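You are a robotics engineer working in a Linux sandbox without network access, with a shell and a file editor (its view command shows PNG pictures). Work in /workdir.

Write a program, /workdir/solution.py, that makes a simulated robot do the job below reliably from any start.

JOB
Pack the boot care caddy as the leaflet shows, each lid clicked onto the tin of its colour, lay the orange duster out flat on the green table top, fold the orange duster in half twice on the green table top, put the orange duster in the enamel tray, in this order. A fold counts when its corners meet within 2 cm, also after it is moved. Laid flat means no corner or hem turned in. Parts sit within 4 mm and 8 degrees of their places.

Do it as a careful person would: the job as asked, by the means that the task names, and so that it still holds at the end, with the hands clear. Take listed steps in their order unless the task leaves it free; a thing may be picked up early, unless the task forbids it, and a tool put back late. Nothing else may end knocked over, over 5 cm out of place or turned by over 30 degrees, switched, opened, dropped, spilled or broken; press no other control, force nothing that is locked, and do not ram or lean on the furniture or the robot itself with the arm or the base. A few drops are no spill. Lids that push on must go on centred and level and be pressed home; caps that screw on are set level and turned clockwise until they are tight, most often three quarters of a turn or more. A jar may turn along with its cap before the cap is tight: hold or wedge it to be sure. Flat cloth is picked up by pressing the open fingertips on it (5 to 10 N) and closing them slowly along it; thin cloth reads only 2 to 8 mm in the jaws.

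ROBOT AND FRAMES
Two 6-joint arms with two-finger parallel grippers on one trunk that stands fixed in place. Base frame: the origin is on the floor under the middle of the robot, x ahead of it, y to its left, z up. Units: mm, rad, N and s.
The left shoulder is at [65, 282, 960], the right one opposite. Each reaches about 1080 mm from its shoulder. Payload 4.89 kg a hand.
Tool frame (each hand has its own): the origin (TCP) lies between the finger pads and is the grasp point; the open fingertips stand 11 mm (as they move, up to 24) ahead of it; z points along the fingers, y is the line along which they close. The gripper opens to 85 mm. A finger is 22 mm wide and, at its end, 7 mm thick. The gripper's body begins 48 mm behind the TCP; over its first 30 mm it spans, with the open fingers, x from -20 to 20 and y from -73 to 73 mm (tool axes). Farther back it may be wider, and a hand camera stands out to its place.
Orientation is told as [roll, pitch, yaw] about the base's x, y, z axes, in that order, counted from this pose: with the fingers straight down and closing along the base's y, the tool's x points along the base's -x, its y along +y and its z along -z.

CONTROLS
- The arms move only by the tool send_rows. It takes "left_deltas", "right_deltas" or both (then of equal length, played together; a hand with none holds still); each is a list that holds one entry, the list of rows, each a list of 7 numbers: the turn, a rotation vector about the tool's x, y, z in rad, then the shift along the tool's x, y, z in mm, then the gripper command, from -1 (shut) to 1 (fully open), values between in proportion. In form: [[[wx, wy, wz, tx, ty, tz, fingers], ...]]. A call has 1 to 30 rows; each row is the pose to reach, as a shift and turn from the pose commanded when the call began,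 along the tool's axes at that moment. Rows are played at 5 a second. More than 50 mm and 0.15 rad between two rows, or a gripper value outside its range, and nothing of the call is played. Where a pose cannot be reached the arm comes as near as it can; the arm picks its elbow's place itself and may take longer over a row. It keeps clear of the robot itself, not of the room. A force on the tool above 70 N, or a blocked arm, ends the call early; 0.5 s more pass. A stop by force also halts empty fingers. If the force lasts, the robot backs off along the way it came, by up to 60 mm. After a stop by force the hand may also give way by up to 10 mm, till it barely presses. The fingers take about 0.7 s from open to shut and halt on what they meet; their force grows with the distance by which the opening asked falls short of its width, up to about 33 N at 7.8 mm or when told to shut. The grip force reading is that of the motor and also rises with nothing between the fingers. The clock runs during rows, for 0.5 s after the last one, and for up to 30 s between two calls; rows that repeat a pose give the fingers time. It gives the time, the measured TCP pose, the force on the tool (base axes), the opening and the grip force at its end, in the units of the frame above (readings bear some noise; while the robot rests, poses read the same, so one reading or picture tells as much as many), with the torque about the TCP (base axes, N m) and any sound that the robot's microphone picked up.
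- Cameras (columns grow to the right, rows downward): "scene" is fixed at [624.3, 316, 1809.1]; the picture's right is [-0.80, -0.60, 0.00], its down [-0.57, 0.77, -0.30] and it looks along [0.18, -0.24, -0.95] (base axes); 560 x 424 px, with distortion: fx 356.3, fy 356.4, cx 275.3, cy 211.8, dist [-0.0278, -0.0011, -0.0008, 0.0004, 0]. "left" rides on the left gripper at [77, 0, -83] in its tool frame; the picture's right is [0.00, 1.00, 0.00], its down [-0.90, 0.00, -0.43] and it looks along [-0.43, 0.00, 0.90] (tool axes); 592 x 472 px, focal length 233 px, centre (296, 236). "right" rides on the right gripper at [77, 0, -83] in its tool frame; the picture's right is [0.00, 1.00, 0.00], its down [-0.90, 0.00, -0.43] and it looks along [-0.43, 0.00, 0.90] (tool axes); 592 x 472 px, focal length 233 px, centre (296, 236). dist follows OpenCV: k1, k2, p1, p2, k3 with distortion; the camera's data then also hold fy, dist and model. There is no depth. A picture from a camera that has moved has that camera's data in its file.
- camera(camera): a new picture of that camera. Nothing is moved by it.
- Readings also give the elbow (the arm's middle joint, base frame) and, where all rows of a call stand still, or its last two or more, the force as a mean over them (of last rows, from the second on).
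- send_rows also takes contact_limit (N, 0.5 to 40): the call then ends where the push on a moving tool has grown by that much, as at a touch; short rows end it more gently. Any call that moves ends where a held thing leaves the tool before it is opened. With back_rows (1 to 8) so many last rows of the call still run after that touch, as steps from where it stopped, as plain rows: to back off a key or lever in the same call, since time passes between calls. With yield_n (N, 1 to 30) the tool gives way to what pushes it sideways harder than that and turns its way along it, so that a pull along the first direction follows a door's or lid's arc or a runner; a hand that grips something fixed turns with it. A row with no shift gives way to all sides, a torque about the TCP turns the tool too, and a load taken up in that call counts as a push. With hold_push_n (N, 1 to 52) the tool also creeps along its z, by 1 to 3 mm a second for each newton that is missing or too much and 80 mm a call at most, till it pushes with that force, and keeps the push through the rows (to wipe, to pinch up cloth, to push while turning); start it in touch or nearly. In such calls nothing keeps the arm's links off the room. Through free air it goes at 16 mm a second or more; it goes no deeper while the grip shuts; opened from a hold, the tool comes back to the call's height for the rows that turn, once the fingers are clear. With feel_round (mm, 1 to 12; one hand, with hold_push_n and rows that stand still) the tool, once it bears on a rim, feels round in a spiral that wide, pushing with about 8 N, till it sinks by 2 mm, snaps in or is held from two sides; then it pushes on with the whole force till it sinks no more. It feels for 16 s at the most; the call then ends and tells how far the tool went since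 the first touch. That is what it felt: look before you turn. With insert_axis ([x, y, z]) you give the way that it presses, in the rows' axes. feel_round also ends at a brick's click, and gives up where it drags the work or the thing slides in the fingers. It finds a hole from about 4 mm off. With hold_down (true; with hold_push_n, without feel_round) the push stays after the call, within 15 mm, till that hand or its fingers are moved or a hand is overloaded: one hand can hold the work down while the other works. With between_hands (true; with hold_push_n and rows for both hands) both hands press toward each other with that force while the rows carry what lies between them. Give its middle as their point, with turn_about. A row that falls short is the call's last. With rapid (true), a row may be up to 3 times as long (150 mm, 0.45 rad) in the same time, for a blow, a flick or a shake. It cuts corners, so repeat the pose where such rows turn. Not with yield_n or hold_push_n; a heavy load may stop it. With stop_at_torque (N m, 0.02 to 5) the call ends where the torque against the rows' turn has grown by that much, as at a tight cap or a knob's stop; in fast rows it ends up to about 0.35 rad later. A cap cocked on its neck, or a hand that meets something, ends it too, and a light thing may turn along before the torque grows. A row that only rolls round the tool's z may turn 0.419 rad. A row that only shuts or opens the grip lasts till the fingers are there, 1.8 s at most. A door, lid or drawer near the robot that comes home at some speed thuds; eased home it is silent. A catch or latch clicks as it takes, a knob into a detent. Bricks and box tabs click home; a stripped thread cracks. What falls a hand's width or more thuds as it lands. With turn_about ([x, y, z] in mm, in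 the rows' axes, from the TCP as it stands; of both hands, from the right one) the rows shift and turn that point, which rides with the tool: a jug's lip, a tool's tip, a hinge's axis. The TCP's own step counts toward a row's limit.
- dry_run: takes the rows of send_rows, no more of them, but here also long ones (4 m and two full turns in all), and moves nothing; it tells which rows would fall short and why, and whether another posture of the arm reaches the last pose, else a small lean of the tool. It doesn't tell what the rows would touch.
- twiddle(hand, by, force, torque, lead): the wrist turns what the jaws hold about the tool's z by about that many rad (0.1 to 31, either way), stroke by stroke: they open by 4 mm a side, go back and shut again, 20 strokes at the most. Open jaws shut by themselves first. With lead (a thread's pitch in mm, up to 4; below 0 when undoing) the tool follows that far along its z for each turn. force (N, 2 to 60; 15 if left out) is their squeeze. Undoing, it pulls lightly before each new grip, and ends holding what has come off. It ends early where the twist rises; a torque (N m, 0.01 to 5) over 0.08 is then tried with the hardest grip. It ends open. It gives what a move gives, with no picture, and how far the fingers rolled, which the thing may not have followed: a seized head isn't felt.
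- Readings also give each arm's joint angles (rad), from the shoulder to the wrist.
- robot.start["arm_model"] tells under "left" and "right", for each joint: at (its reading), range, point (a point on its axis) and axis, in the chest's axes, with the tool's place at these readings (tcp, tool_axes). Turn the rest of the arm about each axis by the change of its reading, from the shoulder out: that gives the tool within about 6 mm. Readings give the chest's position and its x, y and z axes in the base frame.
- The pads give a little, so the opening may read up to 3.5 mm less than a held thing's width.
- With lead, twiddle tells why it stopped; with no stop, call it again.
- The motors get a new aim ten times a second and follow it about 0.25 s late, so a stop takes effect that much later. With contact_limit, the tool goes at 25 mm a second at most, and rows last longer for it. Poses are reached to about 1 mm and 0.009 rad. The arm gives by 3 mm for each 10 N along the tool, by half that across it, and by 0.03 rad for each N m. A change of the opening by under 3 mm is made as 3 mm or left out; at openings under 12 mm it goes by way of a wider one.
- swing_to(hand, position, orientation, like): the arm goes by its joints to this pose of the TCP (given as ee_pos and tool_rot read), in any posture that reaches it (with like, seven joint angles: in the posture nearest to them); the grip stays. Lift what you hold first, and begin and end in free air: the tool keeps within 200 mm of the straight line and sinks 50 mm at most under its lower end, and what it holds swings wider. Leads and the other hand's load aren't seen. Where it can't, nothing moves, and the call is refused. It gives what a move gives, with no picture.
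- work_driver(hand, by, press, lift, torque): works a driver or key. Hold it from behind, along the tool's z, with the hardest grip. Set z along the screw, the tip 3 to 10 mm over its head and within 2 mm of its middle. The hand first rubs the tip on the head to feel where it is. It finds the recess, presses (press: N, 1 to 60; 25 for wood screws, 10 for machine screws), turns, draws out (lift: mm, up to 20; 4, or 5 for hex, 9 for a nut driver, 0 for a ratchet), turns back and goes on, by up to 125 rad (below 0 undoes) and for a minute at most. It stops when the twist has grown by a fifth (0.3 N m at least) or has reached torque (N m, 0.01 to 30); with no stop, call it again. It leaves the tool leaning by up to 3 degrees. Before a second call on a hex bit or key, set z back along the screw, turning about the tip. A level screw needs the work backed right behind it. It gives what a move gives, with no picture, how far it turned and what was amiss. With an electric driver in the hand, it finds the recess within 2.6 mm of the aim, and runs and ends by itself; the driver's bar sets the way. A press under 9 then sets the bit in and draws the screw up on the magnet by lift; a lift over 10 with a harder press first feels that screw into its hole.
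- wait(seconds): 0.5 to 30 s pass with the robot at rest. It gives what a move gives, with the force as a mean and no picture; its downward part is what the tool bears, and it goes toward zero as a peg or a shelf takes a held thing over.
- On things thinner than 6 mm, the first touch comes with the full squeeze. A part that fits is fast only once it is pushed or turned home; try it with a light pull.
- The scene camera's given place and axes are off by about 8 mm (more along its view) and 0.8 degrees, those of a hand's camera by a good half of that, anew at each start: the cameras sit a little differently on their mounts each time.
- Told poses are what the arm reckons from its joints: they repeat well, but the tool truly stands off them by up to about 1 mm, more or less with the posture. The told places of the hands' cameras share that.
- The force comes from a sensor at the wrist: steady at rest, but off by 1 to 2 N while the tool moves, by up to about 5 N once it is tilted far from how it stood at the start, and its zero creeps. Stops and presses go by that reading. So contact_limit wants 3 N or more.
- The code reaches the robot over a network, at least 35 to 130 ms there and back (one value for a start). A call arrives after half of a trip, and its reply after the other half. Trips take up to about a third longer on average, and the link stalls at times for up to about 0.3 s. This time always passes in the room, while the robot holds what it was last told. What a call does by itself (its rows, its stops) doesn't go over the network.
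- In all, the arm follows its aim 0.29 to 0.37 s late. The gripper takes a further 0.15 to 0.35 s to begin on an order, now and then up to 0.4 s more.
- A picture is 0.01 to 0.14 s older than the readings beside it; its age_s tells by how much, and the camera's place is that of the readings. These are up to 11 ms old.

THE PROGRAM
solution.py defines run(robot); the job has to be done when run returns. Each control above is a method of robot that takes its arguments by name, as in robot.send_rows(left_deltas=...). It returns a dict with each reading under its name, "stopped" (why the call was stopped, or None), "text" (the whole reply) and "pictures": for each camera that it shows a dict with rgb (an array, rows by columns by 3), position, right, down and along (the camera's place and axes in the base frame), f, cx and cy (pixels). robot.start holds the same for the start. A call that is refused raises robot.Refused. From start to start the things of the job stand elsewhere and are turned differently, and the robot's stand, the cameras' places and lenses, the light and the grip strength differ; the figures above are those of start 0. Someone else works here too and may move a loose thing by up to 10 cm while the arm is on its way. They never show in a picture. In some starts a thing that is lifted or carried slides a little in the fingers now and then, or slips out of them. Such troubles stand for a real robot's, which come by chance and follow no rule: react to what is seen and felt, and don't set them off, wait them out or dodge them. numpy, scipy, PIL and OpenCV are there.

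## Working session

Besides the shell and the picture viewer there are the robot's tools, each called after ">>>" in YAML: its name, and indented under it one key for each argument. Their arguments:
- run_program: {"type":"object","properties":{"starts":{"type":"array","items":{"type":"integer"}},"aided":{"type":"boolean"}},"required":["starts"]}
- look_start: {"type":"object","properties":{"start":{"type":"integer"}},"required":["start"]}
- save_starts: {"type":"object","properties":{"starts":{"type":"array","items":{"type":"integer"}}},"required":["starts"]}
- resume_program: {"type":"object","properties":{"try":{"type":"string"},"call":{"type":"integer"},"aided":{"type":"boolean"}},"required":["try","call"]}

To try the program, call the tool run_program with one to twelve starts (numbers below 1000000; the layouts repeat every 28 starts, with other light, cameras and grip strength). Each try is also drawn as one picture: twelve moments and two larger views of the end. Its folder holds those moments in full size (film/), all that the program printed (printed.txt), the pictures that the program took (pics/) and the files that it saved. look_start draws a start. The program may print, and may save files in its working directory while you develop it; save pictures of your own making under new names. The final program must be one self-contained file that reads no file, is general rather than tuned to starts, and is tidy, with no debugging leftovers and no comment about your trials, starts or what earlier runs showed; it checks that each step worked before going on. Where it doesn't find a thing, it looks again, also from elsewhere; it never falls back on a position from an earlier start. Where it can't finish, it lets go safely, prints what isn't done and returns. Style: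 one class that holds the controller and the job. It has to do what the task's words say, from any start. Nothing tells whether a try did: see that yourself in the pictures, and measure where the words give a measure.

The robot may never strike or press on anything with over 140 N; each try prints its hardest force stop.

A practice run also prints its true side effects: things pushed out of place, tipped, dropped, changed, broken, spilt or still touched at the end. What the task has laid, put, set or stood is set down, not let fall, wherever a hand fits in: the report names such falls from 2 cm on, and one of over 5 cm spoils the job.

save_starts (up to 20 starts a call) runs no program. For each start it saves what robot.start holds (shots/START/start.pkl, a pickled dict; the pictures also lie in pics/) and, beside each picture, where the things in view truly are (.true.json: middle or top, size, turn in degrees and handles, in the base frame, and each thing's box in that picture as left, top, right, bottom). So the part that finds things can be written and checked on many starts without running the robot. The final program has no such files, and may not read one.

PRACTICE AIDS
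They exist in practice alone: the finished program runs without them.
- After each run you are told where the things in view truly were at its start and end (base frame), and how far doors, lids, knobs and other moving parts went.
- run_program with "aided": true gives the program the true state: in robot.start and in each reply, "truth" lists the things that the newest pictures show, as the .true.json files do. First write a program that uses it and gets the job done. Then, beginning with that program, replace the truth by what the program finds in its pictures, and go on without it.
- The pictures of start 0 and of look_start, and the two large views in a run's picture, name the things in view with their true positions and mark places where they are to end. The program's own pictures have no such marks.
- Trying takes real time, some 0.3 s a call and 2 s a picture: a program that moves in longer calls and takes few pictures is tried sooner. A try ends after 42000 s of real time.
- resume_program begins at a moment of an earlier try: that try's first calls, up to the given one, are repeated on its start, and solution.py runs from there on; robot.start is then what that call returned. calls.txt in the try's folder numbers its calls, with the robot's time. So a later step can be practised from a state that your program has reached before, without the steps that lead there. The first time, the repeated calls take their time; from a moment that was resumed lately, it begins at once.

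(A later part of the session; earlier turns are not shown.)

>>> run_program:
  starts: [476,479,481,483,485,488,492,494,497,499,502,503]

```text
start 476: the program ran to its end; ended at 813 s after 403 calls; force stops 0; side effects: none; picture: runs/101_start476/film.png
truly, at the start (base frame, mm): boot care caddy middle [956.0, 351.0, 753.0], turned -92.0 degrees; black polish tin middle [733.0, 222.0, 757.0], turned 140.0 degrees; red polish tin middle [790.0, 25.0, 757.0], turned -13.0 degrees; green polish tin middle [745.0, 407.0, 757.0], turned 74.0 degrees; black shoe brush middle [941.0, 154.0, 757.0], turned -108.0 degrees; yellow shoe brush middle [823.0, 306.0, 757.0], turned -99.0 degrees; leather oil bottle middle [871.0, 130.0, 777.0], turned -4.0 degrees; black tin lid middle [666.0, 135.0, 746.0], turned -94.0 degrees; red tin lid middle [646.0, 439.0, 746.0], turned 39.0 degrees; green tin lid middle [693.0, 322.0, 746.0], turned -125.0 degrees; orange duster middle [941.0, -319.0, 763.0], its own corners [[997.0, -248.0, 744.0], [1008.0, -304.0, 750.0], [828.0, -339.0, 741.0], [893.0, -220.0, 747.0]], 28% lying open; green table top top [850.0, -210.0, 740.0], turned -90.0 degrees; tray top [726.0, -228.0, 744.0], turned -95.0 degrees; enamel tray middle [726.0, -228.0, 752.0], turned -95.0 degrees
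truly, at the end (base frame, mm): boot care caddy middle [957.0, 351.0, 753.0], turned -92.0 degrees; black polish tin middle [982.0, 443.0, 769.0], turned 143.0 degrees; green polish tin middle [977.0, 306.0, 769.0], turned 67.0 degrees; black shoe brush middle [923.0, 415.0, 769.0], turned -92.0 degrees; yellow shoe brush middle [920.0, 291.0, 769.0], turned -92.0 degrees; leather oil bottle middle [975.0, 247.0, 789.0], turned 12.0 degrees; black tin lid middle [982.0, 443.0, 783.0], turned -54.0 degrees; red tin lid middle [979.0, 374.0, 783.0], turned 66.0 degrees; green tin lid middle [977.0, 306.0, 783.0], turned -85.0 degrees; orange duster middle [719.0, -233.0, 750.0], its own corners [[641.0, -291.0, 750.0], [643.0, -295.0, 749.0], [647.0, -291.0, 747.0], [648.0, -298.0, 745.0]], 26% lying open; green table top top [850.0, -210.0, 740.0], turned -90.0 degrees; tray top [726.0, -228.0, 744.0], turned -95.0 degrees; enamel tray middle [726.0, -228.0, 752.0], turned -95.0 degrees
The job is done.

start 479: the program ran to its end; ended at 716 s after 362 calls; force stops 0; side effects: none; picture: runs/101_start479/film.png
truly, at the start (base frame, mm): boot care caddy middle [936.0, 190.0, 753.0], turned 76.0 degrees; black polish tin middle [743.0, 296.0, 757.0], turned -90.0 degrees; red polish tin middle [744.0, 192.0, 757.0], turned -102.0 degrees; green polish tin middle [711.0, 374.0, 757.0], turned -86.0 degrees; black shoe brush middle [812.0, 224.0, 757.0], turned -83.0 degrees; yellow shoe brush middle [817.0, 342.0, 757.0], turned -87.0 degrees; leather oil bottle middle [828.0, -19.0, 777.0], turned 43.0 degrees; black tin lid middle [785.0, 71.0, 746.0], turned -173.0 degrees; red tin lid middle [631.0, 355.0, 746.0], turned 164.0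 degrees; green tin lid middle [669.0, 270.0, 746.0], turned 100.0 degrees; orange duster middle [950.0, -360.0, 761.0], its own corners [[1054.0, -294.0, 753.0], [1027.0, -343.0, 751.0], [846.0, -359.0, 741.0], [910.0, -263.0, 745.0]], 28% lying open; green table top top [850.0, -260.0, 740.0], turned -90.0 degrees; tray top [717.0, -239.0, 744.0], turned -96.0 degrees; enamel tray middle [717.0, -239.0, 752.0], turned -96.0 degrees
truly, at the end (base frame, mm): boot care caddy middle [976.0, 195.0, 753.0], turned 89.0 degrees; black polish tin middle [953.0, 103.0, 769.0], turned -86.0 degrees; red polish tin middle [955.0, 172.0, 769.0], turned -80.0 degrees; green polish tin middle [956.0, 239.0, 769.0], turned -93.0 degrees; black shoe brush middle [1009.0, 133.0, 769.0], turned 89.0 degrees; yellow shoe brush middle [1011.0, 259.0, 769.0], turned -91.0 degrees; leather oil bottle middle [955.0, 298.0, 789.0], turned 133.0 degrees; black tin lid middle [953.0, 103.0, 783.0], turned -156.0 degrees; red tin lid middle [955.0, 172.0, 783.0], turned -166.0 degrees; green tin lid middle [956.0, 239.0, 783.0], turned 142.0 degrees; orange duster middle [711.0, -248.0, 751.0], its own corners [[632.0, -308.0, 746.0], [635.0, -307.0, 750.0], [631.0, -305.0, 750.0], [636.0, -300.0, 748.0]], 25% lying open; green table top top [850.0, -260.0, 740.0], turned -90.0 degrees; tray top [717.0, -239.0, 744.0], turned -96.0 degrees; enamel tray middle [717.0, -239.0, 752.0], turned -96.0 degrees
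The job is done.

start 481: the program ran to its end; ended at 1041 s after 492 calls; force stops 0; side effects: none; picture: runs/101_start481/film.png
truly, at the start (base frame, mm): boot care caddy middle [938.0, 215.0, 753.0], turned 73.0 degrees; black polish tin middle [746.0, 290.0, 757.0], turned -97.0 degrees; red polish tin middle [728.0, -14.0, 757.0], turned 120.0 degrees; green polish tin middle [732.0, 379.0, 757.0], turned 156.0 degrees; black shoe brush middle [768.0, 139.0, 757.0], turned -50.0 degrees; yellow shoe brush middle [800.0, 382.0, 757.0], turned -90.0 degrees; leather oil bottle middle [851.0, 22.0, 777.0], turned 72.0 degrees; black tin lid middle [658.0, 172.0, 746.0], turned 114.0 degrees; red tin lid middle [639.0, 391.0, 746.0], turned -63.0 degrees; green tin lid middle [643.0, 258.0, 746.0], turned -88.0 degrees; orange duster middle [930.0, -335.0, 761.0], its own corners [[1000.0, -268.0, 744.0], [1018.0, -326.0, 747.0], [843.0, -330.0, 741.0], [859.0, -253.0, 742.0]], 26% lying open; green table top top [850.0, -260.0, 740.0], turned -90.0 degrees; tray top [729.0, -257.0, 744.0], turned -106.0 degrees; enamel tray middle [729.0, -257.0, 752.0], turned -106.0 degrees
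truly, at the end (base frame, mm): boot care caddy middle [976.0, 218.0, 753.0], turned 86.0 degrees; black polish tin middle [947.0, 128.0, 769.0], turned -95.0 degrees; red polish tin middle [952.0, 196.0, 769.0], turned 146.0 degrees; green polish tin middle [957.0, 264.0, 769.0], turned 158.0 degrees; black shoe brush middle [1006.0, 156.0, 769.0], turned 86.0 degrees; yellow shoe brush middle [1014.0, 279.0, 769.0], turned -94.0 degrees; leather oil bottle middle [960.0, 322.0, 789.0], turned 146.0 degrees; black tin lid middle [947.0, 128.0, 783.0], turned 128.0 degrees; red tin lid middle [952.0, 196.0, 783.0], turned -36.0 degrees; green tin lid middle [957.0, 264.0, 783.0], turned -50.0 degrees; orange duster middle [722.0, -261.0, 748.0], its own corners [[634.0, -310.0, 750.0], [640.0, -313.0, 754.0], [635.0, -307.0, 747.0], [639.0, -308.0, 748.0]], 27% lying open; green table top top [850.0, -260.0, 740.0], turned -90.0 degrees; tray top [730.0, -257.0, 744.0], turned -106.0 degrees; enamel tray middle [730.0, -257.0, 752.0], turned -106.0 degrees
The job is done.

start 483: the program ran to its end; ended at 803 s after 395 calls; force stops 0; side effects: none; picture: runs/101_start483/film.png
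truly, at the start (base frame, mm): boot care caddy middle [920.0, 197.0, 753.0], turned -87.0 degrees; black polish tin middle [727.0, 201.0, 757.0], turned -132.0 degrees; red polish tin middle [748.0, 375.0, 757.0], turned -93.0 degrees; green polish tin middle [731.0, -2.0, 757.0], turned -80.0 degrees; black shoe brush middle [862.0, -13.0, 757.0], turned 97.0 degrees; yellow shoe brush middle [823.0, 370.0, 757.0], turned -90.0 degrees; leather oil bottle middle [808.0, 238.0, 777.0], turned -107.0 degrees; black tin lid middle [721.0, 111.0, 746.0], turned -117.0 degrees; red tin lid middle [656.0, 418.0, 746.0], turned 38.0 degrees; green tin lid middle [696.0, 303.0, 746.0], turned -93.0 degrees; orange duster middle [951.0, -336.0, 763.0], its own corners [[1000.0, -258.0, 744.0], [1024.0, -321.0, 750.0], [863.0, -336.0, 741.0], [894.0, -251.0, 745.0]], 23% lying open; green table top top [850.0, -260.0, 740.0], turned -90.0 degrees; tray top [746.0, -376.0, 744.0], turned -81.0 degrees; enamel tray middle [746.0, -376.0, 752.0], turned -81.0 degrees
truly, at the end (base frame, mm): boot care caddy middle [961.0, 194.0, 753.0], turned -90.0 degrees; black polish tin middle [982.0, 286.0, 769.0], turned -123.0 degrees; red polish tin middle [982.0, 218.0, 769.0], turned -110.0 degrees; green polish tin middle [982.0, 150.0, 769.0], turned -62.0 degrees; black shoe brush middle [926.0, 253.0, 769.0], turned 92.0 degrees; yellow shoe brush middle [925.0, 131.0, 769.0], turned 88.0 degrees; leather oil bottle middle [982.0, 90.0, 789.0], turned -163.0 degrees; black tin lid middle [982.0, 286.0, 783.0], turned -109.0 degrees; red tin lid middle [982.0, 218.0, 783.0], turned -14.0 degrees; green tin lid middle [982.0, 150.0, 783.0], turned -135.0 degrees; orange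 duster middle [739.0, -381.0, 751.0], its own corners [[678.0, -461.0, 745.0], [680.0, -451.0, 747.0], [679.0, -455.0, 748.0], [682.0, -457.0, 755.0]], 25% lying open; green table top top [850.0, -260.0, 740.0], turned -90.0 degrees; tray top [746.0, -376.0, 744.0], turned -81.0 degrees; enamel tray middle [746.0, -376.0, 752.0], turned -81.0 degrees
The job is done.

start 485: the program ran to its end; ended at 987 s after 501 calls; force stops 0; side effects: none; picture: runs/101_start485/film.png
truly, at the start (base frame, mm): boot care caddy middle [966.0, 296.0, 753.0], turned -71.0 degrees; black polish tin middle [720.0, 298.0, 757.0], turned -60.0 degrees; red polish tin middle [745.0, 210.0, 757.0], turned -71.0 degrees; green polish tin middle [687.0, 50.0, 757.0], turned 33.0 degrees; black shoe brush middle [826.0, 170.0, 757.0], turned -74.0 degrees; yellow shoe brush middle [798.0, 374.0, 757.0], turned -176.0 degrees; leather oil bottle middle [880.0, -17.0, 777.0], turned -180.0 degrees; black tin lid middle [659.0, 206.0, 746.0], turned -90.0 degrees; red tin lid middle [652.0, 397.0, 746.0], turned -96.0 degrees; green tin lid middle [628.0, 301.0, 746.0], turned 80.0 degrees; orange duster middle [943.0, -376.0, 764.0], its own corners [[1001.0, -310.0, 744.0], [1025.0, -358.0, 745.0], [859.0, -373.0, 759.0], [884.0, -282.0, 746.0]], 28% lying open; green table top top [850.0, -260.0, 740.0], turned -90.0 degrees; tray top [737.0, -313.0, 744.0], turned -79.0 degrees; enamel tray middle [737.0, -313.0, 752.0], turned -79.0 degrees
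truly, at the end (base frame, mm): boot care caddy middle [967.0, 296.0, 753.0], turned -71.0 degrees; black polish tin middle [956.0, 390.0, 769.0], turned -58.0 degrees; red polish tin middle [979.0, 327.0, 769.0], turned -58.0 degrees; green polish tin middle [1003.0, 263.0, 769.0], turned 67.0 degrees; black shoe brush middle [913.0, 343.0, 769.0], turned -70.0 degrees; yellow shoe brush middle [954.0, 225.0, 769.0], turned 109.0 degrees; leather oil bottle middle [1022.0, 207.0, 789.0], turned 170.0 degrees; black tin lid middle [956.0, 390.0, 783.0], turned -88.0 degrees; red tin lid middle [979.0, 327.0, 783.0], turned -130.0 degrees; green tin lid middle [1003.0, 263.0, 783.0], turned 70.0 degrees; orange duster middle [735.0, -328.0, 750.0], its own corners [[678.0, -410.0, 745.0], [682.0, -403.0, 750.0], [683.0, -409.0, 749.0], [677.0, -405.0, 747.0]], 26% lying open; green table top top [850.0, -260.0, 740.0], turned -90.0 degrees; tray top [737.0, -313.0, 744.0], turned -79.0 degrees; enamel tray middle [737.0, -313.0, 752.0], turned -79.0 degrees
The job is done.

start 488: the program ran to its end; ended at 1006 s after 468 calls; force stops 0; side effects: none; picture: runs/101_start488/film.png
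truly, at the start (base frame, mm): boot care caddy middle [952.0, 210.0, 753.0], turned 72.0 degrees; black polish tin middle [745.0, 336.0, 757.0], turned -90.0 degrees; red polish tin middle [758.0, 46.0, 757.0], turned 51.0 degrees; green polish tin middle [739.0, 212.0, 757.0], turned -144.0 degrees; black shoe brush middle [816.0, 220.0, 757.0], turned -89.0 degrees; yellow shoe brush middle [822.0, 380.0, 757.0], turned -81.0 degrees; leather oil bottle middle [661.0, 50.0, 777.0], turned -25.0 degrees; black tin lid middle [651.0, 150.0, 746.0], turned -113.0 degrees; red tin lid middle [664.0, 396.0, 746.0], turned -96.0 degrees; green tin lid middle [647.0, 273.0, 746.0], turned -76.0 degrees; orange duster middle [955.0, -353.0, 763.0], its own corners [[993.0, -283.0, 746.0], [1030.0, -337.0, 752.0], [859.0, -375.0, 741.0], [897.0, -260.0, 745.0]], 27% lying open; green table top top [850.0, -260.0, 740.0], turned -90.0 degrees; tray top [731.0, -286.0, 744.0], turned -80.0 degrees; enamel tray middle [731.0, -286.0, 752.0], turned -80.0 degrees
truly, at the end (base frame, mm): boot care caddy middle [995.0, 208.0, 753.0], turned 81.0 degrees; black polish tin middle [958.0, 121.0, 769.0], turned -96.0 degrees; red polish tin middle [969.0, 188.0, 769.0], turned 70.0 degrees; green polish tin middle [978.0, 254.0, 769.0], turned -125.0 degrees; black shoe brush middle [1017.0, 141.0, 769.0], turned 81.0 degrees; yellow shoe brush middle [1036.0, 265.0, 769.0], turned 81.0 degrees; leather oil bottle middle [987.0, 313.0, 789.0], turned 57.0 degrees; black tin lid middle [958.0, 121.0, 783.0], turned -105.0 degrees; red tin lid middle [969.0, 188.0, 783.0], turned -77.0 degrees; green tin lid middle [978.0, 254.0, 783.0], turned -45.0 degrees; orange duster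 middle [720.0, -292.0, 748.0], its own corners [[670.0, -372.0, 754.0], [660.0, -376.0, 745.0], [665.0, -373.0, 749.0], [665.0, -369.0, 750.0]], 27% lying open; green table top top [850.0, -260.0, 740.0], turned -90.0 degrees; tray top [731.0, -286.0, 744.0], turned -80.0 degrees; enamel tray middle [731.0, -286.0, 752.0], turned -80.0 degrees
The job is done.

start 492: the program ran to its end; ended at 790 s after 386 calls; force stops 0; side effects: none; picture: runs/101_start492/film.png
truly, at the start (base frame, mm): boot care caddy middle [390.0, 502.0, 753.0], turned 174.0 degrees; black polish tin middle [329.0, 377.0, 757.0], turned -131.0 degrees; red polish tin middle [705.0, 268.0, 757.0], turned -172.0 degrees; green polish tin middle [361.0, 247.0, 757.0], turned -103.0 degrees; black shoe brush middle [572.0, 257.0, 757.0], turned 99.0 degrees; yellow shoe brush middle [359.0, 309.0, 757.0], turned -3.0 degrees; leather oil bottle middle [648.0, 386.0, 777.0], turned -17.0 degrees; black tin lid middle [447.0, 171.0, 746.0], turned -31.0 degrees; red tin lid middle [318.0, 157.0, 746.0], turned 13.0 degrees; green tin lid middle [472.0, 321.0, 746.0], turned -122.0 degrees; orange duster middle [1020.0, 445.0, 762.0], its own corners [[944.0, 520.0, 744.0], [1028.0, 547.0, 751.0], [1024.0, 371.0, 762.0], [937.0, 374.0, 745.0]], 25% lying open; green table top top [960.0, 350.0, 740.0], turned 0.0 degrees; tray top [923.0, 227.0, 744.0], turned 7.0 degrees; leaflet middle [495.0, 684.0, 873.0], turned 0.0 degrees
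truly, at the end (base frame, mm): boot care caddy middle [392.0, 503.0, 753.0], turned 174.0 degrees; black shoe brush middle [459.0, 531.0, 769.0], turned 174.0 degrees; yellow shoe brush middle [334.0, 544.0, 769.0], turned -5.0 degrees; leather oil bottle middle [288.0, 490.0, 789.0], turned -11.0 degrees; black tin lid middle [481.0, 472.0, 783.0], turned 12.0 degrees; red tin lid middle [414.0, 479.0, 783.0], turned 67.0 degrees; green tin lid middle [347.0, 484.0, 783.0], turned -80.0 degrees; orange duster middle [918.0, 215.0, 751.0], its own corners [[863.0, 135.0, 747.0], [861.0, 137.0, 745.0], [858.0, 141.0, 752.0], [860.0, 141.0, 750.0]], 25% lying open; green table top top [960.0, 350.0, 740.0], turned 0.0 degrees; tray top [925.0, 228.0, 744.0], turned 7.0 degrees; leaflet middle [495.0, 684.0, 873.0], turned 0.0 degrees
The job is done.

start 494: the program ran to its end; ended at 1060 s after 515 calls; force stops 0; side effects: none; picture: runs/101_start494/film.png
truly, at the start (base frame, mm): boot care caddy middle [959.0, 300.0, 753.0], turned 64.0 degrees; black polish tin middle [821.0, 14.0, 757.0], turned -177.0 degrees; red polish tin middle [738.0, 238.0, 757.0], turned 167.0 degrees; green polish tin middle [735.0, 379.0, 757.0], turned -81.0 degrees; black shoe brush middle [805.0, 175.0, 757.0], turned 80.0 degrees; yellow shoe brush middle [802.0, 345.0, 757.0], turned -89.0 degrees; leather oil bottle middle [743.0, 133.0, 777.0], turned 137.0 degrees; black tin lid middle [643.0, 196.0, 746.0], turned -95.0 degrees; red tin lid middle [658.0, 398.0, 746.0], turned -174.0 degrees; green tin lid middle [651.0, 290.0, 746.0], turned -112.0 degrees; orange duster middle [953.0, -384.0, 764.0], its own corners [[1015.0, -311.0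, 748.0], [1034.0, -368.0, 748.0], [854.0, -382.0, 741.0], [922.0, -303.0, 744.0]], 24% lying open; green table top top [850.0, -260.0, 740.0], turned -90.0 degrees; tray top [731.0, -315.0, 744.0], turned -78.0 degrees; enamel tray middle [731.0, -315.0, 752.0], turned -78.0 degrees; rusty toothed disc middle [880.0, -590.0, 746.0], turned -90.0 degrees; roller wing nut middle [790.0, -725.0, 883.0], turned -90.0 degrees
truly, at the end (base frame, mm): boot care caddy middle [965.0, 300.0, 753.0], turned 64.0 degrees; black polish tin middle [905.0, 227.0, 769.0], turned -161.0 degrees; red polish tin middle [934.0, 288.0, 769.0], turned -155.0 degrees; green polish tin middle [964.0, 350.0, 769.0], turned -90.0 degrees; black shoe brush middle [970.0, 229.0, 769.0], turned -116.0 degrees; yellow shoe brush middle [1024.0, 342.0, 769.0], turned -117.0 degrees; leather oil bottle middle [990.0, 402.0, 789.0], turned 165.0 degrees; black tin lid middle [905.0, 227.0, 783.0], turned -78.0 degrees; red tin lid middle [934.0, 288.0, 783.0], turned -171.0 degrees; green tin lid middle [964.0, 350.0, 783.0], turned -97.0 degrees; orange duster middle [725.0, -325.0, 748.0], its own corners [[668.0, -403.0, 752.0], [666.0, -408.0, 745.0], [664.0, -401.0, 747.0], [669.0, -402.0, 750.0]], 26% lying open; green table top top [850.0, -260.0, 740.0], turned -90.0 degrees; tray top [731.0, -315.0, 744.0], turned -78.0 degrees; enamel tray middle [731.0, -315.0, 752.0], turned -78.0 degrees
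The job is done.

start 497: the program ran to its end; ended at 742 s after 372 calls; force stops 0; side effects: none; picture: runs/101_start497/film.png
truly, at the start (base frame, mm): boot care caddy middle [971.0, 293.0, 753.0], turned 71.0 degrees; black polish tin middle [813.0, 226.0, 757.0], turned 80.0 degrees; red polish tin middle [762.0, -12.0, 757.0], turned 163.0 degrees; green polish tin middle [727.0, 379.0, 757.0], turned -102.0 degrees; black shoe brush middle [641.0, 356.0, 757.0], turned 73.0 degrees; yellow shoe brush middle [972.0, 17.0, 757.0], turned -15.0 degrees; leather oil bottle middle [859.0, 8.0, 777.0], turned -105.0 degrees; black tin lid middle [740.0, 129.0, 746.0], turned -80.0 degrees; red tin lid middle [646.0, 207.0, 746.0], turned -174.0 degrees; green tin lid middle [820.0, 318.0, 746.0], turned -91.0 degrees; orange duster middle [937.0, -371.0, 763.0], its own corners [[977.0, -300.0, 744.0], [1018.0, -361.0, 750.0], [834.0, -388.0, 741.0], [888.0, -286.0, 745.0]], 25% lying open; green table top top [850.0, -260.0, 740.0], turned -90.0 degrees; tray top [728.0, -339.0, 744.0], turned -95.0 degrees; enamel tray middle [728.0, -339.0, 752.0], turned -95.0 degrees
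truly, at the end (base frame, mm): boot care caddy middle [970.0, 294.0, 753.0], turned 72.0 degrees; black polish tin middle [920.0, 213.0, 769.0], turned 80.0 degrees; red polish tin middle [942.0, 277.0, 769.0], turned -172.0 degrees; green polish tin middle [962.0, 342.0, 769.0], turned -116.0 degrees; black shoe brush middle [982.0, 222.0, 769.0], turned 71.0 degrees; yellow shoe brush middle [1023.0, 340.0, 769.0], turned 71.0 degrees; leather oil bottle middle [982.0, 398.0, 789.0], turned -34.0 degrees; black tin lid middle [920.0, 213.0, 783.0], turned -57.0 degrees; red tin lid middle [942.0, 277.0, 783.0], turned -139.0 degrees; green tin lid middle [962.0, 342.0, 783.0], turned -69.0 degrees; orange duster middle [719.0, -348.0, 751.0], its own corners [[638.0, -404.0, 749.0], [640.0, -403.0, 747.0], [639.0, -406.0, 745.0], [642.0, -401.0, 751.0]], 25% lying open; green table top top [850.0, -260.0, 740.0], turned -90.0 degrees; tray top [728.0, -339.0, 744.0], turned -95.0 degrees; enamel tray middle [728.0, -339.0, 752.0], turned -95.0 degrees
The job is done.

start 499: the program ran to its end; ended at 2063 s after 928 calls; force stops 0; side effects: none; picture: runs/101_start499/film.png
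truly, at the start (base frame, mm): boot care caddy middle [935.0, 182.0, 753.0], turned -89.0 degrees; black polish tin middle [737.0, 289.0, 757.0], turned -96.0 degrees; red polish tin middle [816.0, 249.0, 757.0], turned -29.0 degrees; green polish tin middle [740.0, 385.0, 757.0], turned -99.0 degrees; black shoe brush middle [750.0, 151.0, 757.0], turned -168.0 degrees; yellow shoe brush middle [807.0, 371.0, 757.0], turned -88.0 degrees; leather oil bottle middle [791.0, -40.0, 777.0], turned 62.0 degrees; black tin lid middle [771.0, 51.0, 746.0], turned 163.0 degrees; red tin lid middle [640.0, 385.0, 746.0], turned 4.0 degrees; green tin lid middle [649.0, 237.0, 746.0], turned -77.0 degrees; orange duster middle [938.0, -355.0, 764.0], its own corners [[1019.0, -285.0, 755.0], [1014.0, -360.0, 744.0], [832.0, -346.0, 741.0], [908.0, -253.0, 744.0]], 28% lying open; green table top top [850.0, -260.0, 740.0], turned -90.0 degrees; tray top [727.0, -310.0, 744.0], turned -95.0 degrees; enamel tray middle [727.0, -310.0, 752.0], turned -95.0 degrees
truly, at the end (base frame, mm): boot care caddy middle [976.0, 181.0, 753.0], turned -90.0 degrees; black polish tin middle [998.0, 274.0, 769.0], turned -102.0 degrees; red polish tin middle [997.0, 206.0, 769.0], turned -35.0 degrees; black shoe brush middle [941.0, 242.0, 769.0], turned 90.0 degrees; yellow shoe brush middle [941.0, 119.0, 769.0], turned 90.0 degrees; leather oil bottle middle [997.0, 78.0, 789.0], turned 79.0 degrees; black tin lid middle [998.0, 274.0, 783.0], turned 169.0 degrees; red tin lid middle [997.0, 206.0, 783.0], turned -50.0 degrees; green tin lid middle [998.0, 138.0, 783.0], turned -119.0 degrees; orange duster middle [719.0, -314.0, 749.0], its own corners [[644.0, -372.0, 747.0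], [643.0, -373.0, 748.0], [645.0, -375.0, 761.0], [643.0, -374.0, 745.0]], 26% lying open; green table top top [850.0, -260.0, 740.0], turned -90.0 degrees; tray top [727.0, -310.0, 744.0], turned -95.0 degrees; enamel tray middle [727.0, -310.0, 752.0], turned -95.0 degrees
The job is done.

start 502: the program ran to its end; ended at 853 s after 409 calls; force stops 0; side effects: none; picture: runs/101_start502/film.png
truly, at the start (base frame, mm): boot care caddy middle [447.0, 510.0, 753.0], turned -149.0 degrees; black polish tin middle [256.0, 471.0, 757.0], turned 92.0 degrees; red polish tin middle [417.0, 298.0, 757.0], turned 1.0 degrees; green polish tin middle [250.0, 324.0, 757.0], turned -26.0 degrees; black shoe brush middle [545.0, 334.0, 757.0], turned 164.0 degrees; yellow shoe brush middle [367.0, 368.0, 757.0], turned 179.0 degrees; leather oil bottle middle [335.0, 318.0, 777.0], turned 123.0 degrees; black tin lid middle [524.0, 222.0, 746.0], turned 120.0 degrees; red tin lid middle [269.0, 226.0, 746.0], turned 165.0 degrees; green tin lid middle [410.0, 211.0, 746.0], turned 18.0 degrees; orange duster middle [970.0, 499.0, 764.0], its own corners [[906.0, 569.0, 744.0], [968.0, 591.0, 744.0], [960.0, 415.0, 760.0], [877.0, 482.0, 744.0]], 26% lying open; green table top top [910.0, 400.0, 740.0], turned 0.0 degrees; tray top [957.0, 314.0, 744.0], turned 0.0 degrees; leaflet middle [445.0, 734.0, 873.0], turned 0.0 degrees
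truly, at the end (base frame, mm): boot care caddy middle [443.0, 548.0, 753.0], turned -163.0 degrees; black polish tin middle [538.0, 554.0, 769.0], turned 61.0 degrees; red polish tin middle [473.0, 533.0, 769.0], turned 18.0 degrees; green polish tin middle [408.0, 513.0, 769.0], turned -19.0 degrees; black shoe brush middle [493.0, 600.0, 769.0], turned -163.0 degrees; yellow shoe brush middle [374.0, 563.0, 769.0], turned -163.0 degrees; leather oil bottle middle [351.0, 495.0, 789.0], turned 127.0 degrees; black tin lid middle [538.0, 554.0, 783.0], turned 149.0 degrees; red tin lid middle [473.0, 533.0, 783.0], turned -167.0 degrees; green tin lid middle [408.0, 513.0, 783.0], turned 47.0 degrees; orange duster middle [948.0, 305.0, 748.0], its own corners [[879.0, 233.0, 748.0], [880.0, 238.0, 750.0], [882.0, 233.0, 745.0], [887.0, 232.0, 747.0]], 27% lying open; green table top top [910.0, 400.0, 740.0], turned 0.0 degrees; tray top [957.0, 314.0, 744.0], turned 0.0 degrees; leaflet middle [445.0, 735.0, 873.0], turned 0.0 degrees
The job is done.

start 503: the program ran to its end; ended at 783 s after 393 calls; force stops 0; side effects: none; picture: runs/101_start503/film.png
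truly, at the start (base frame, mm): boot care caddy middle [917.0, 233.0, 753.0], turned -90.0 degrees; black polish tin middle [768.0, -29.0, 757.0], turned 169.0 degrees; red polish tin middle [740.0, 207.0, 757.0], turned -159.0 degrees; green polish tin middle [735.0, 313.0, 757.0], turned 91.0 degrees; black shoe brush middle [773.0, 71.0, 757.0], turned -56.0 degrees; yellow shoe brush middle [820.0, 317.0, 757.0], turned -83.0 degrees; leather oil bottle middle [1016.0, 191.0, 777.0], turned 70.0 degrees; black tin lid middle [683.0, 118.0, 746.0], turned -80.0 degrees; red tin lid middle [654.0, 345.0, 746.0], turned -91.0 degrees; green tin lid middle [662.0, 243.0, 746.0], turned -94.0 degrees; orange duster middle [942.0, -393.0, 763.0], its own corners [[1008.0, -317.0, 750.0], [1019.0, -372.0, 747.0], [852.0, -397.0, 741.0], [883.0, -293.0, 744.0]], 29% lying open; green table top top [850.0, -310.0, 740.0], turned -90.0 degrees; tray top [725.0, -390.0, 744.0], turned -91.0 degrees; enamel tray middle [725.0, -390.0, 752.0], turned -91.0 degrees
truly, at the end (base frame, mm): boot care caddy middle [918.0, 233.0, 753.0], turned -90.0 degrees; red polish tin middle [940.0, 257.0, 769.0], turned -153.0 degrees; green polish tin middle [940.0, 189.0, 769.0], turned 85.0 degrees; black shoe brush middle [883.0, 297.0, 769.0], turned 90.0 degrees; yellow shoe brush middle [883.0, 168.0, 769.0], turned -90.0 degrees; leather oil bottle middle [939.0, 130.0, 789.0], turned -9.0 degrees; black tin lid middle [940.0, 325.0, 783.0], turned -62.0 degrees; red tin lid middle [940.0, 257.0, 783.0], turned -133.0 degrees; green tin lid middle [940.0, 189.0, 783.0], turned -136.0 degrees; orange duster middle [721.0, -398.0, 750.0], its own corners [[644.0, -463.0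, 748.0], [649.0, -460.0, 755.0], [647.0, -461.0, 745.0], [647.0, -458.0, 747.0]], 25% lying open; green table top top [850.0, -310.0, 740.0], turned -90.0 degrees; tray top [725.0, -391.0, 744.0], turned -91.0 degrees; enamel tray middle [725.0, -391.0, 752.0], turned -91.0 degrees
The job is done.
```

```bash
cd /workdir && cat > dev/t90.py <<'E'
import numpy as np, itertools
D={476:([957,351,-92],[[982,443],[979,374],[977,306],[923,415],[920,291],[975,247]],[-92,-92],[[641,-291,750],[643,-295,749],[647,-291,747],[648,-298,745]],[956,351,-92]),
479:([976,195,89],[[953,103],[955,172],[956,239],[1009,133],[1011,259],[955,298]],[89,-91],[[632,-308,746],[635,-307,750],[631,-305,750],[636,-300,748]],[936,190,76]),
481:([976,218,86],[[947,128],[952,196],[957,264],[1006,156],[1014,279],[960,322]],[86,-94],[[634,-310,750],[640,-313,754],[635,-307,747],[639,-308,748]],[938,215,73]),
483:([961,194,-90],[[982,286],[982,218],[982,150],[926,253],[925,131],[982,90]],[92,88],[[678,-461,745],[680,-451,747],[679,-455,748],[682,-457,755]],[920,197,-87]),
485:([967,296,-71],[[956,390],[979,327],[1003,263],[913,343],[954,225],[1022,207]],[-70,109],[[678,-410,745],[682,-403,750],[683,-409,749],[677,-405,747]],[966,296,-71]),
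488:([995,208,81],[[958,121],[969,188],[978,254],[1017,141],[1036,265],[987,313]],[81,81],[[670,-372,754],[660,-376,745],[665,-373,749],[665,-369,750]],[952,210,72]),
492:([392,503,174],[[481,472],[414,479],[347,484],[459,531],[334,544],[288,490]],[174,-5],[[863,135,747],[861,137,745],[858,141,752],[860,141,750]],[390,502,174]),
494:([965,300,64],[[905,227],[934,288],[964,350],[970,229],[1024,342],[990,402]],[-116,-117],[[668,-403,752],[666,-408,745],[664,-401,747],[669,-402,750]],[959,300,64]),
497:([970,294,72],[[920,213],[942,277],[962,342],[982,222],[1023,340],[982,398]],[71,71],[[638,-404,749],[640,-403,747],[639,-406,745],[642,-401,751]],[971,293,71]),
499:([976,181,-90],[[998,274],[997,206],[998,138],[941,242],[941,119],[997,78]],[90,90],[[644,-372,747],[643,-373,748],[645,-375,761],[643,-374,745]],[935,182,-89]),
502:([443,548,-163],[[538,554],[473,533],[408,513],[493,600],[374,563],[351,495]],[-163,-163],[[879,233,748],[880,238,750],[882,233,745],[887,232,747]],[447,510,-149]),
503:([918,233,-90],[[940,325],[940,257],[940,189],[883,297],[883,168],[939,130]],[90,-90],[[644,-463,748],[649,-460,755],[647,-461,745],[647,-458,747]],[917,233,-90])}
for s,(c,p,a,k,c0) in D.items():
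    t=np.radians(c[2]);R=np.array([[np.cos(t),np.sin(t)],[-np.sin(t),np.cos(t)]])
    q=(np.array(p)-c[:2])@R.T
    k=np.array(k,float)
    print(s,'corners %.1f'%max(np.linalg.norm(x-y) for x,y in itertools.combinations(k,2)),'caddy moved %.0f turned %d'%(np.hypot(c[0]-c0[0],c[1]-c0[1]),c[2]-c0[2]),np.round(q).astype(int).tolist(),[((x-c[2]+90)%180-90) for x in a])
E
python3 dev/t90.py; for d in runs/101_*; do echo $d; cat $d/printed.txt | head -20; done; ls runs/101_start499 runs/101_start499/pics | head -30; ls runs/101_start499/pics | wc -l
```

```text
476 corners 11.1 caddy moved 1 turned 0 [[-93, 22], [-24, 21], [44, 22], [-63, -36], [61, -35], [103, 22]] [0, 0]
479 corners 9.2 caddy moved 40 turned 13 [[-92, 21], [-23, 21], [44, 21], [-61, -34], [65, -34], [103, 23]] [0, 0]
481 corners 10.5 caddy moved 38 turned 13 [[-92, 23], [-24, 22], [45, 22], [-60, -34], [64, -34], [103, 23]] [0, 0]
483 corners 11.5 caddy moved 41 turned -3 [[-92, 21], [-24, 21], [44, 21], [-59, -35], [63, -36], [104, 21]] [2, -2]
485 corners 9.5 caddy moved 1 turned 0 [[-92, 20], [-25, 21], [43, 23], [-62, -36], [63, -35], [102, 23]] [1, 0]
488 corners 14.0 caddy moved 43 turned 9 [[-92, 23], [-24, 23], [43, 24], [-63, -32], [63, -32], [102, 24]] [0, 0]
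492 corners 9.3 caddy moved 2 turned 0 [[-92, 22], [-24, 22], [43, 24], [-64, -35], [62, -35], [102, 24]] [0, 1]
494 corners 8.8 caddy moved 6 turned 0 [[-92, 22], [-24, 23], [45, 23], [-62, -36], [64, -35], [103, 22]] [0, -1]
497 corners 8.4 caddy moved 1 turned 1 [[-92, 23], [-25, 21], [43, 22], [-65, -34], [60, -36], [103, 21]] [-1, -1]
499 corners 16.2 caddy moved 41 turned -1 [[-93, 22], [-25, 21], [43, 22], [-61, -35], [62, -35], [103, 21]] [0, 0]
502 corners 9.7 caddy moved 38 turned -14 [[-93, 22], [-24, 23], [44, 23], [-63, -35], [62, -35], [103, 24]] [0, 0]
503 corners 10.2 caddy moved 1 turned 0 [[-92, 22], [-24, 22], [44, 22], [-64, -35], [65, -35], [103, 21]] [0, 0]
runs/101_start476
The job is done.
runs/101_start479
The job is done.
runs/101_start481
The job is done.
runs/101_start483
The job is done.
runs/101_start485
The job is done.
runs/101_start488
The job is done.
runs/101_start492
The job is done.
runs/101_start494
The job is done.
runs/101_start497
The job is done.
runs/101_start499
The job is done.
runs/101_start502
The job is done.
runs/101_start503
The job is done.
runs/101_start499:
calls.txt
film
film.png
pics
printed.txt
solution.py

runs/101_start499/pics:
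000_left.json
000_left.png
000_right.json
000_right.png
000_scene.json
000_scene.png
002_left.json
002_left.png
006_left.json
006_left.png
009_left.json
009_left.png
011_left.json
011_left.png
014_left.json
014_left.png
020_left.json
020_left.png
028_left.json
028_left.png
031_left.json
220
```

View /workdir/runs/101_start499/film.png

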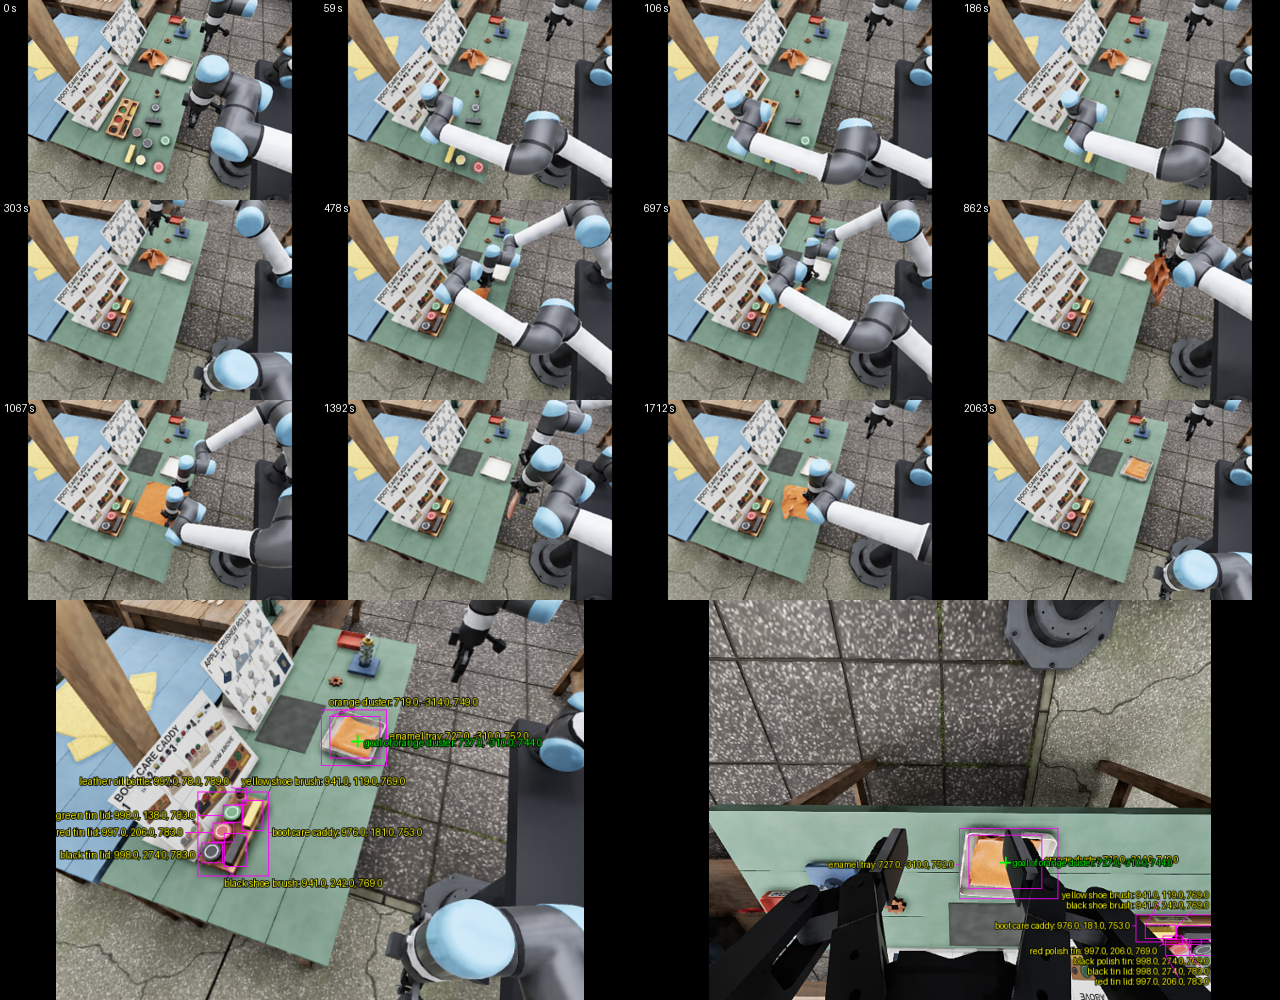

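```bash
cd /workdir && head -5 runs/101_start499/calls.txt | cut -c1-250; for d in runs/101_*; do echo "== $d"; grep -i -c "" $d/calls.txt; cut -c1-400 $d/calls.txt | grep -i -o "stopp.*\|left the.*\|slip.*\|thud.*\|refus.*" | sed 's/[0-9.]\+/N/g' | sort | uniq -c | sort -rn | head -6; done; grep -n "    def " solution.py | sed -n '1,400p' | tail -75
```

```text
1 3.6 s send_rows
2 3.6 s camera
3 5.4 s send_rows
4 8.7 s send_rows
5 8.8 s camera
== runs/101_start476
403
== runs/101_start479
362
== runs/101_start481
492
== runs/101_start483
395
== runs/101_start485
501
== runs/101_start488
468
== runs/101_start492
386
== runs/101_start494
515
== runs/101_start497
372
== runs/101_start499
928
== runs/101_start502
409
== runs/101_start503
393
1491:    def corner(rim, index):
1505:    def outermost(self, seen, *directions):
1512:    def corners(self, rim):
1523:    def find_edge(self, views):
1541:    def map_ground(self, views):
1554:    def leeway(self, points):
1560:    def site(self, lying, passing, hands, facing):
1572:            def placed(points):
1585:    def make_room(self):
1602:    def choose_bench(self):
1624:    def prepare_bench(self):
1639:    def tip(self, hand):
1644:    def leaned(self, hand, tip, axes):
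1657:    def sweep(self, *stations, step=35.0, opening=None, settle=0, **options):
1677:    def stances(self, hand, place, inward, swing, opening):
1694:    def touch_down(self, spots, opening, force, clear=20.0, later=()):
1712:        def above(height):
1722:    def rise(self, hands):
1726:    def pinch(self, hand, place, inward, opening, drift, swing=0.0, twist=0.0, force=6.0, clear=20.0):
1746:    def check_grip(self):
1750:    def inward(self, hand):
1754:    def let_go(self, hands):
1760:    def carry(self, *stations, **options):
1787:    def span(self):
1790:    def hang(self, place, height, across, inwards):
1799:        def station(share, level):
1807:    def lay(self, origin, direction, course, slack=0.0):
1813:    def glide(self, places, pivot, course, force=5.0, apart=0.0):
1847:    def handholds(self, hand, seen, attempt):
1863:    def steady_tray(self, hand, seen, place):
1883:    def lift_heap(self, seen, attempt):
1902:    def trail(self, end, direction, length):
1907:    def give_way(self, hand, place):
1911:        def worth(lean):
1921:    def pinch_trailing(self, hand, expected, drags, swing):
1943:    def take_hem(self, seen, attempt):
1969:    def spread(self):
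1983:    def frame(self, seen):
1996:    def tips(seen, yaw, bluntest=31):
2006:    def hem(self, seen, facing):
2033:    def on_cloth(seen, place):
2039:    def slack(seen, places):
2046:    def turn_round(self, seen, middle, swing, force=5.0, axis=None):
2065:    def draw_in(self, seen, frame, hem, wiping=False):
2075:    def wipe(self, seen, frame, hem):
2079:    def turn_over(self, seen, frame, hem):
2099:    def was_tried(self, facing, method):
2102:    def remedies(self, seen):
2116:    def smooth(self, seen):
2140:    def lies_flat(self, seen):
2146:    def tauten(self, seen):
2161:    def square_up(self, seen):
2165:    def flatten(self, seen):
2179:    def juts(self, seen):
2182:    def slide(self, seen, length, jut):
2196:    def present(self, seen, length, jut):
2207:    def jaw(hand, direction, lean, toe):
2214:    def clasp(self, seen, toes, layers, most):
2227:        def station(out, height, opening, inward):
2237:        def lowest():
2261:    def lead(self, holds, *course, **options):
2269:    def raise_hem(self, seen, layers, most):
2277:    def fold(self, seen, layers):
2310:    def fold_first(self, seen):
2318:    def tray_hand(self):
2321:    def loose_side(self, frame):
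2325:    def fold_second(self, seen):
2337:    def stow(self, seen):
2347:        def station(origin, direction, along, height, lean):
2355:        def over_tray(direction, *course):
2360:        def strain(direction):
2381:    def progress(self, seen, before):
2396:    def put_down(self):
2419:    def finish_duster(self):
2446:    def run(self):
```

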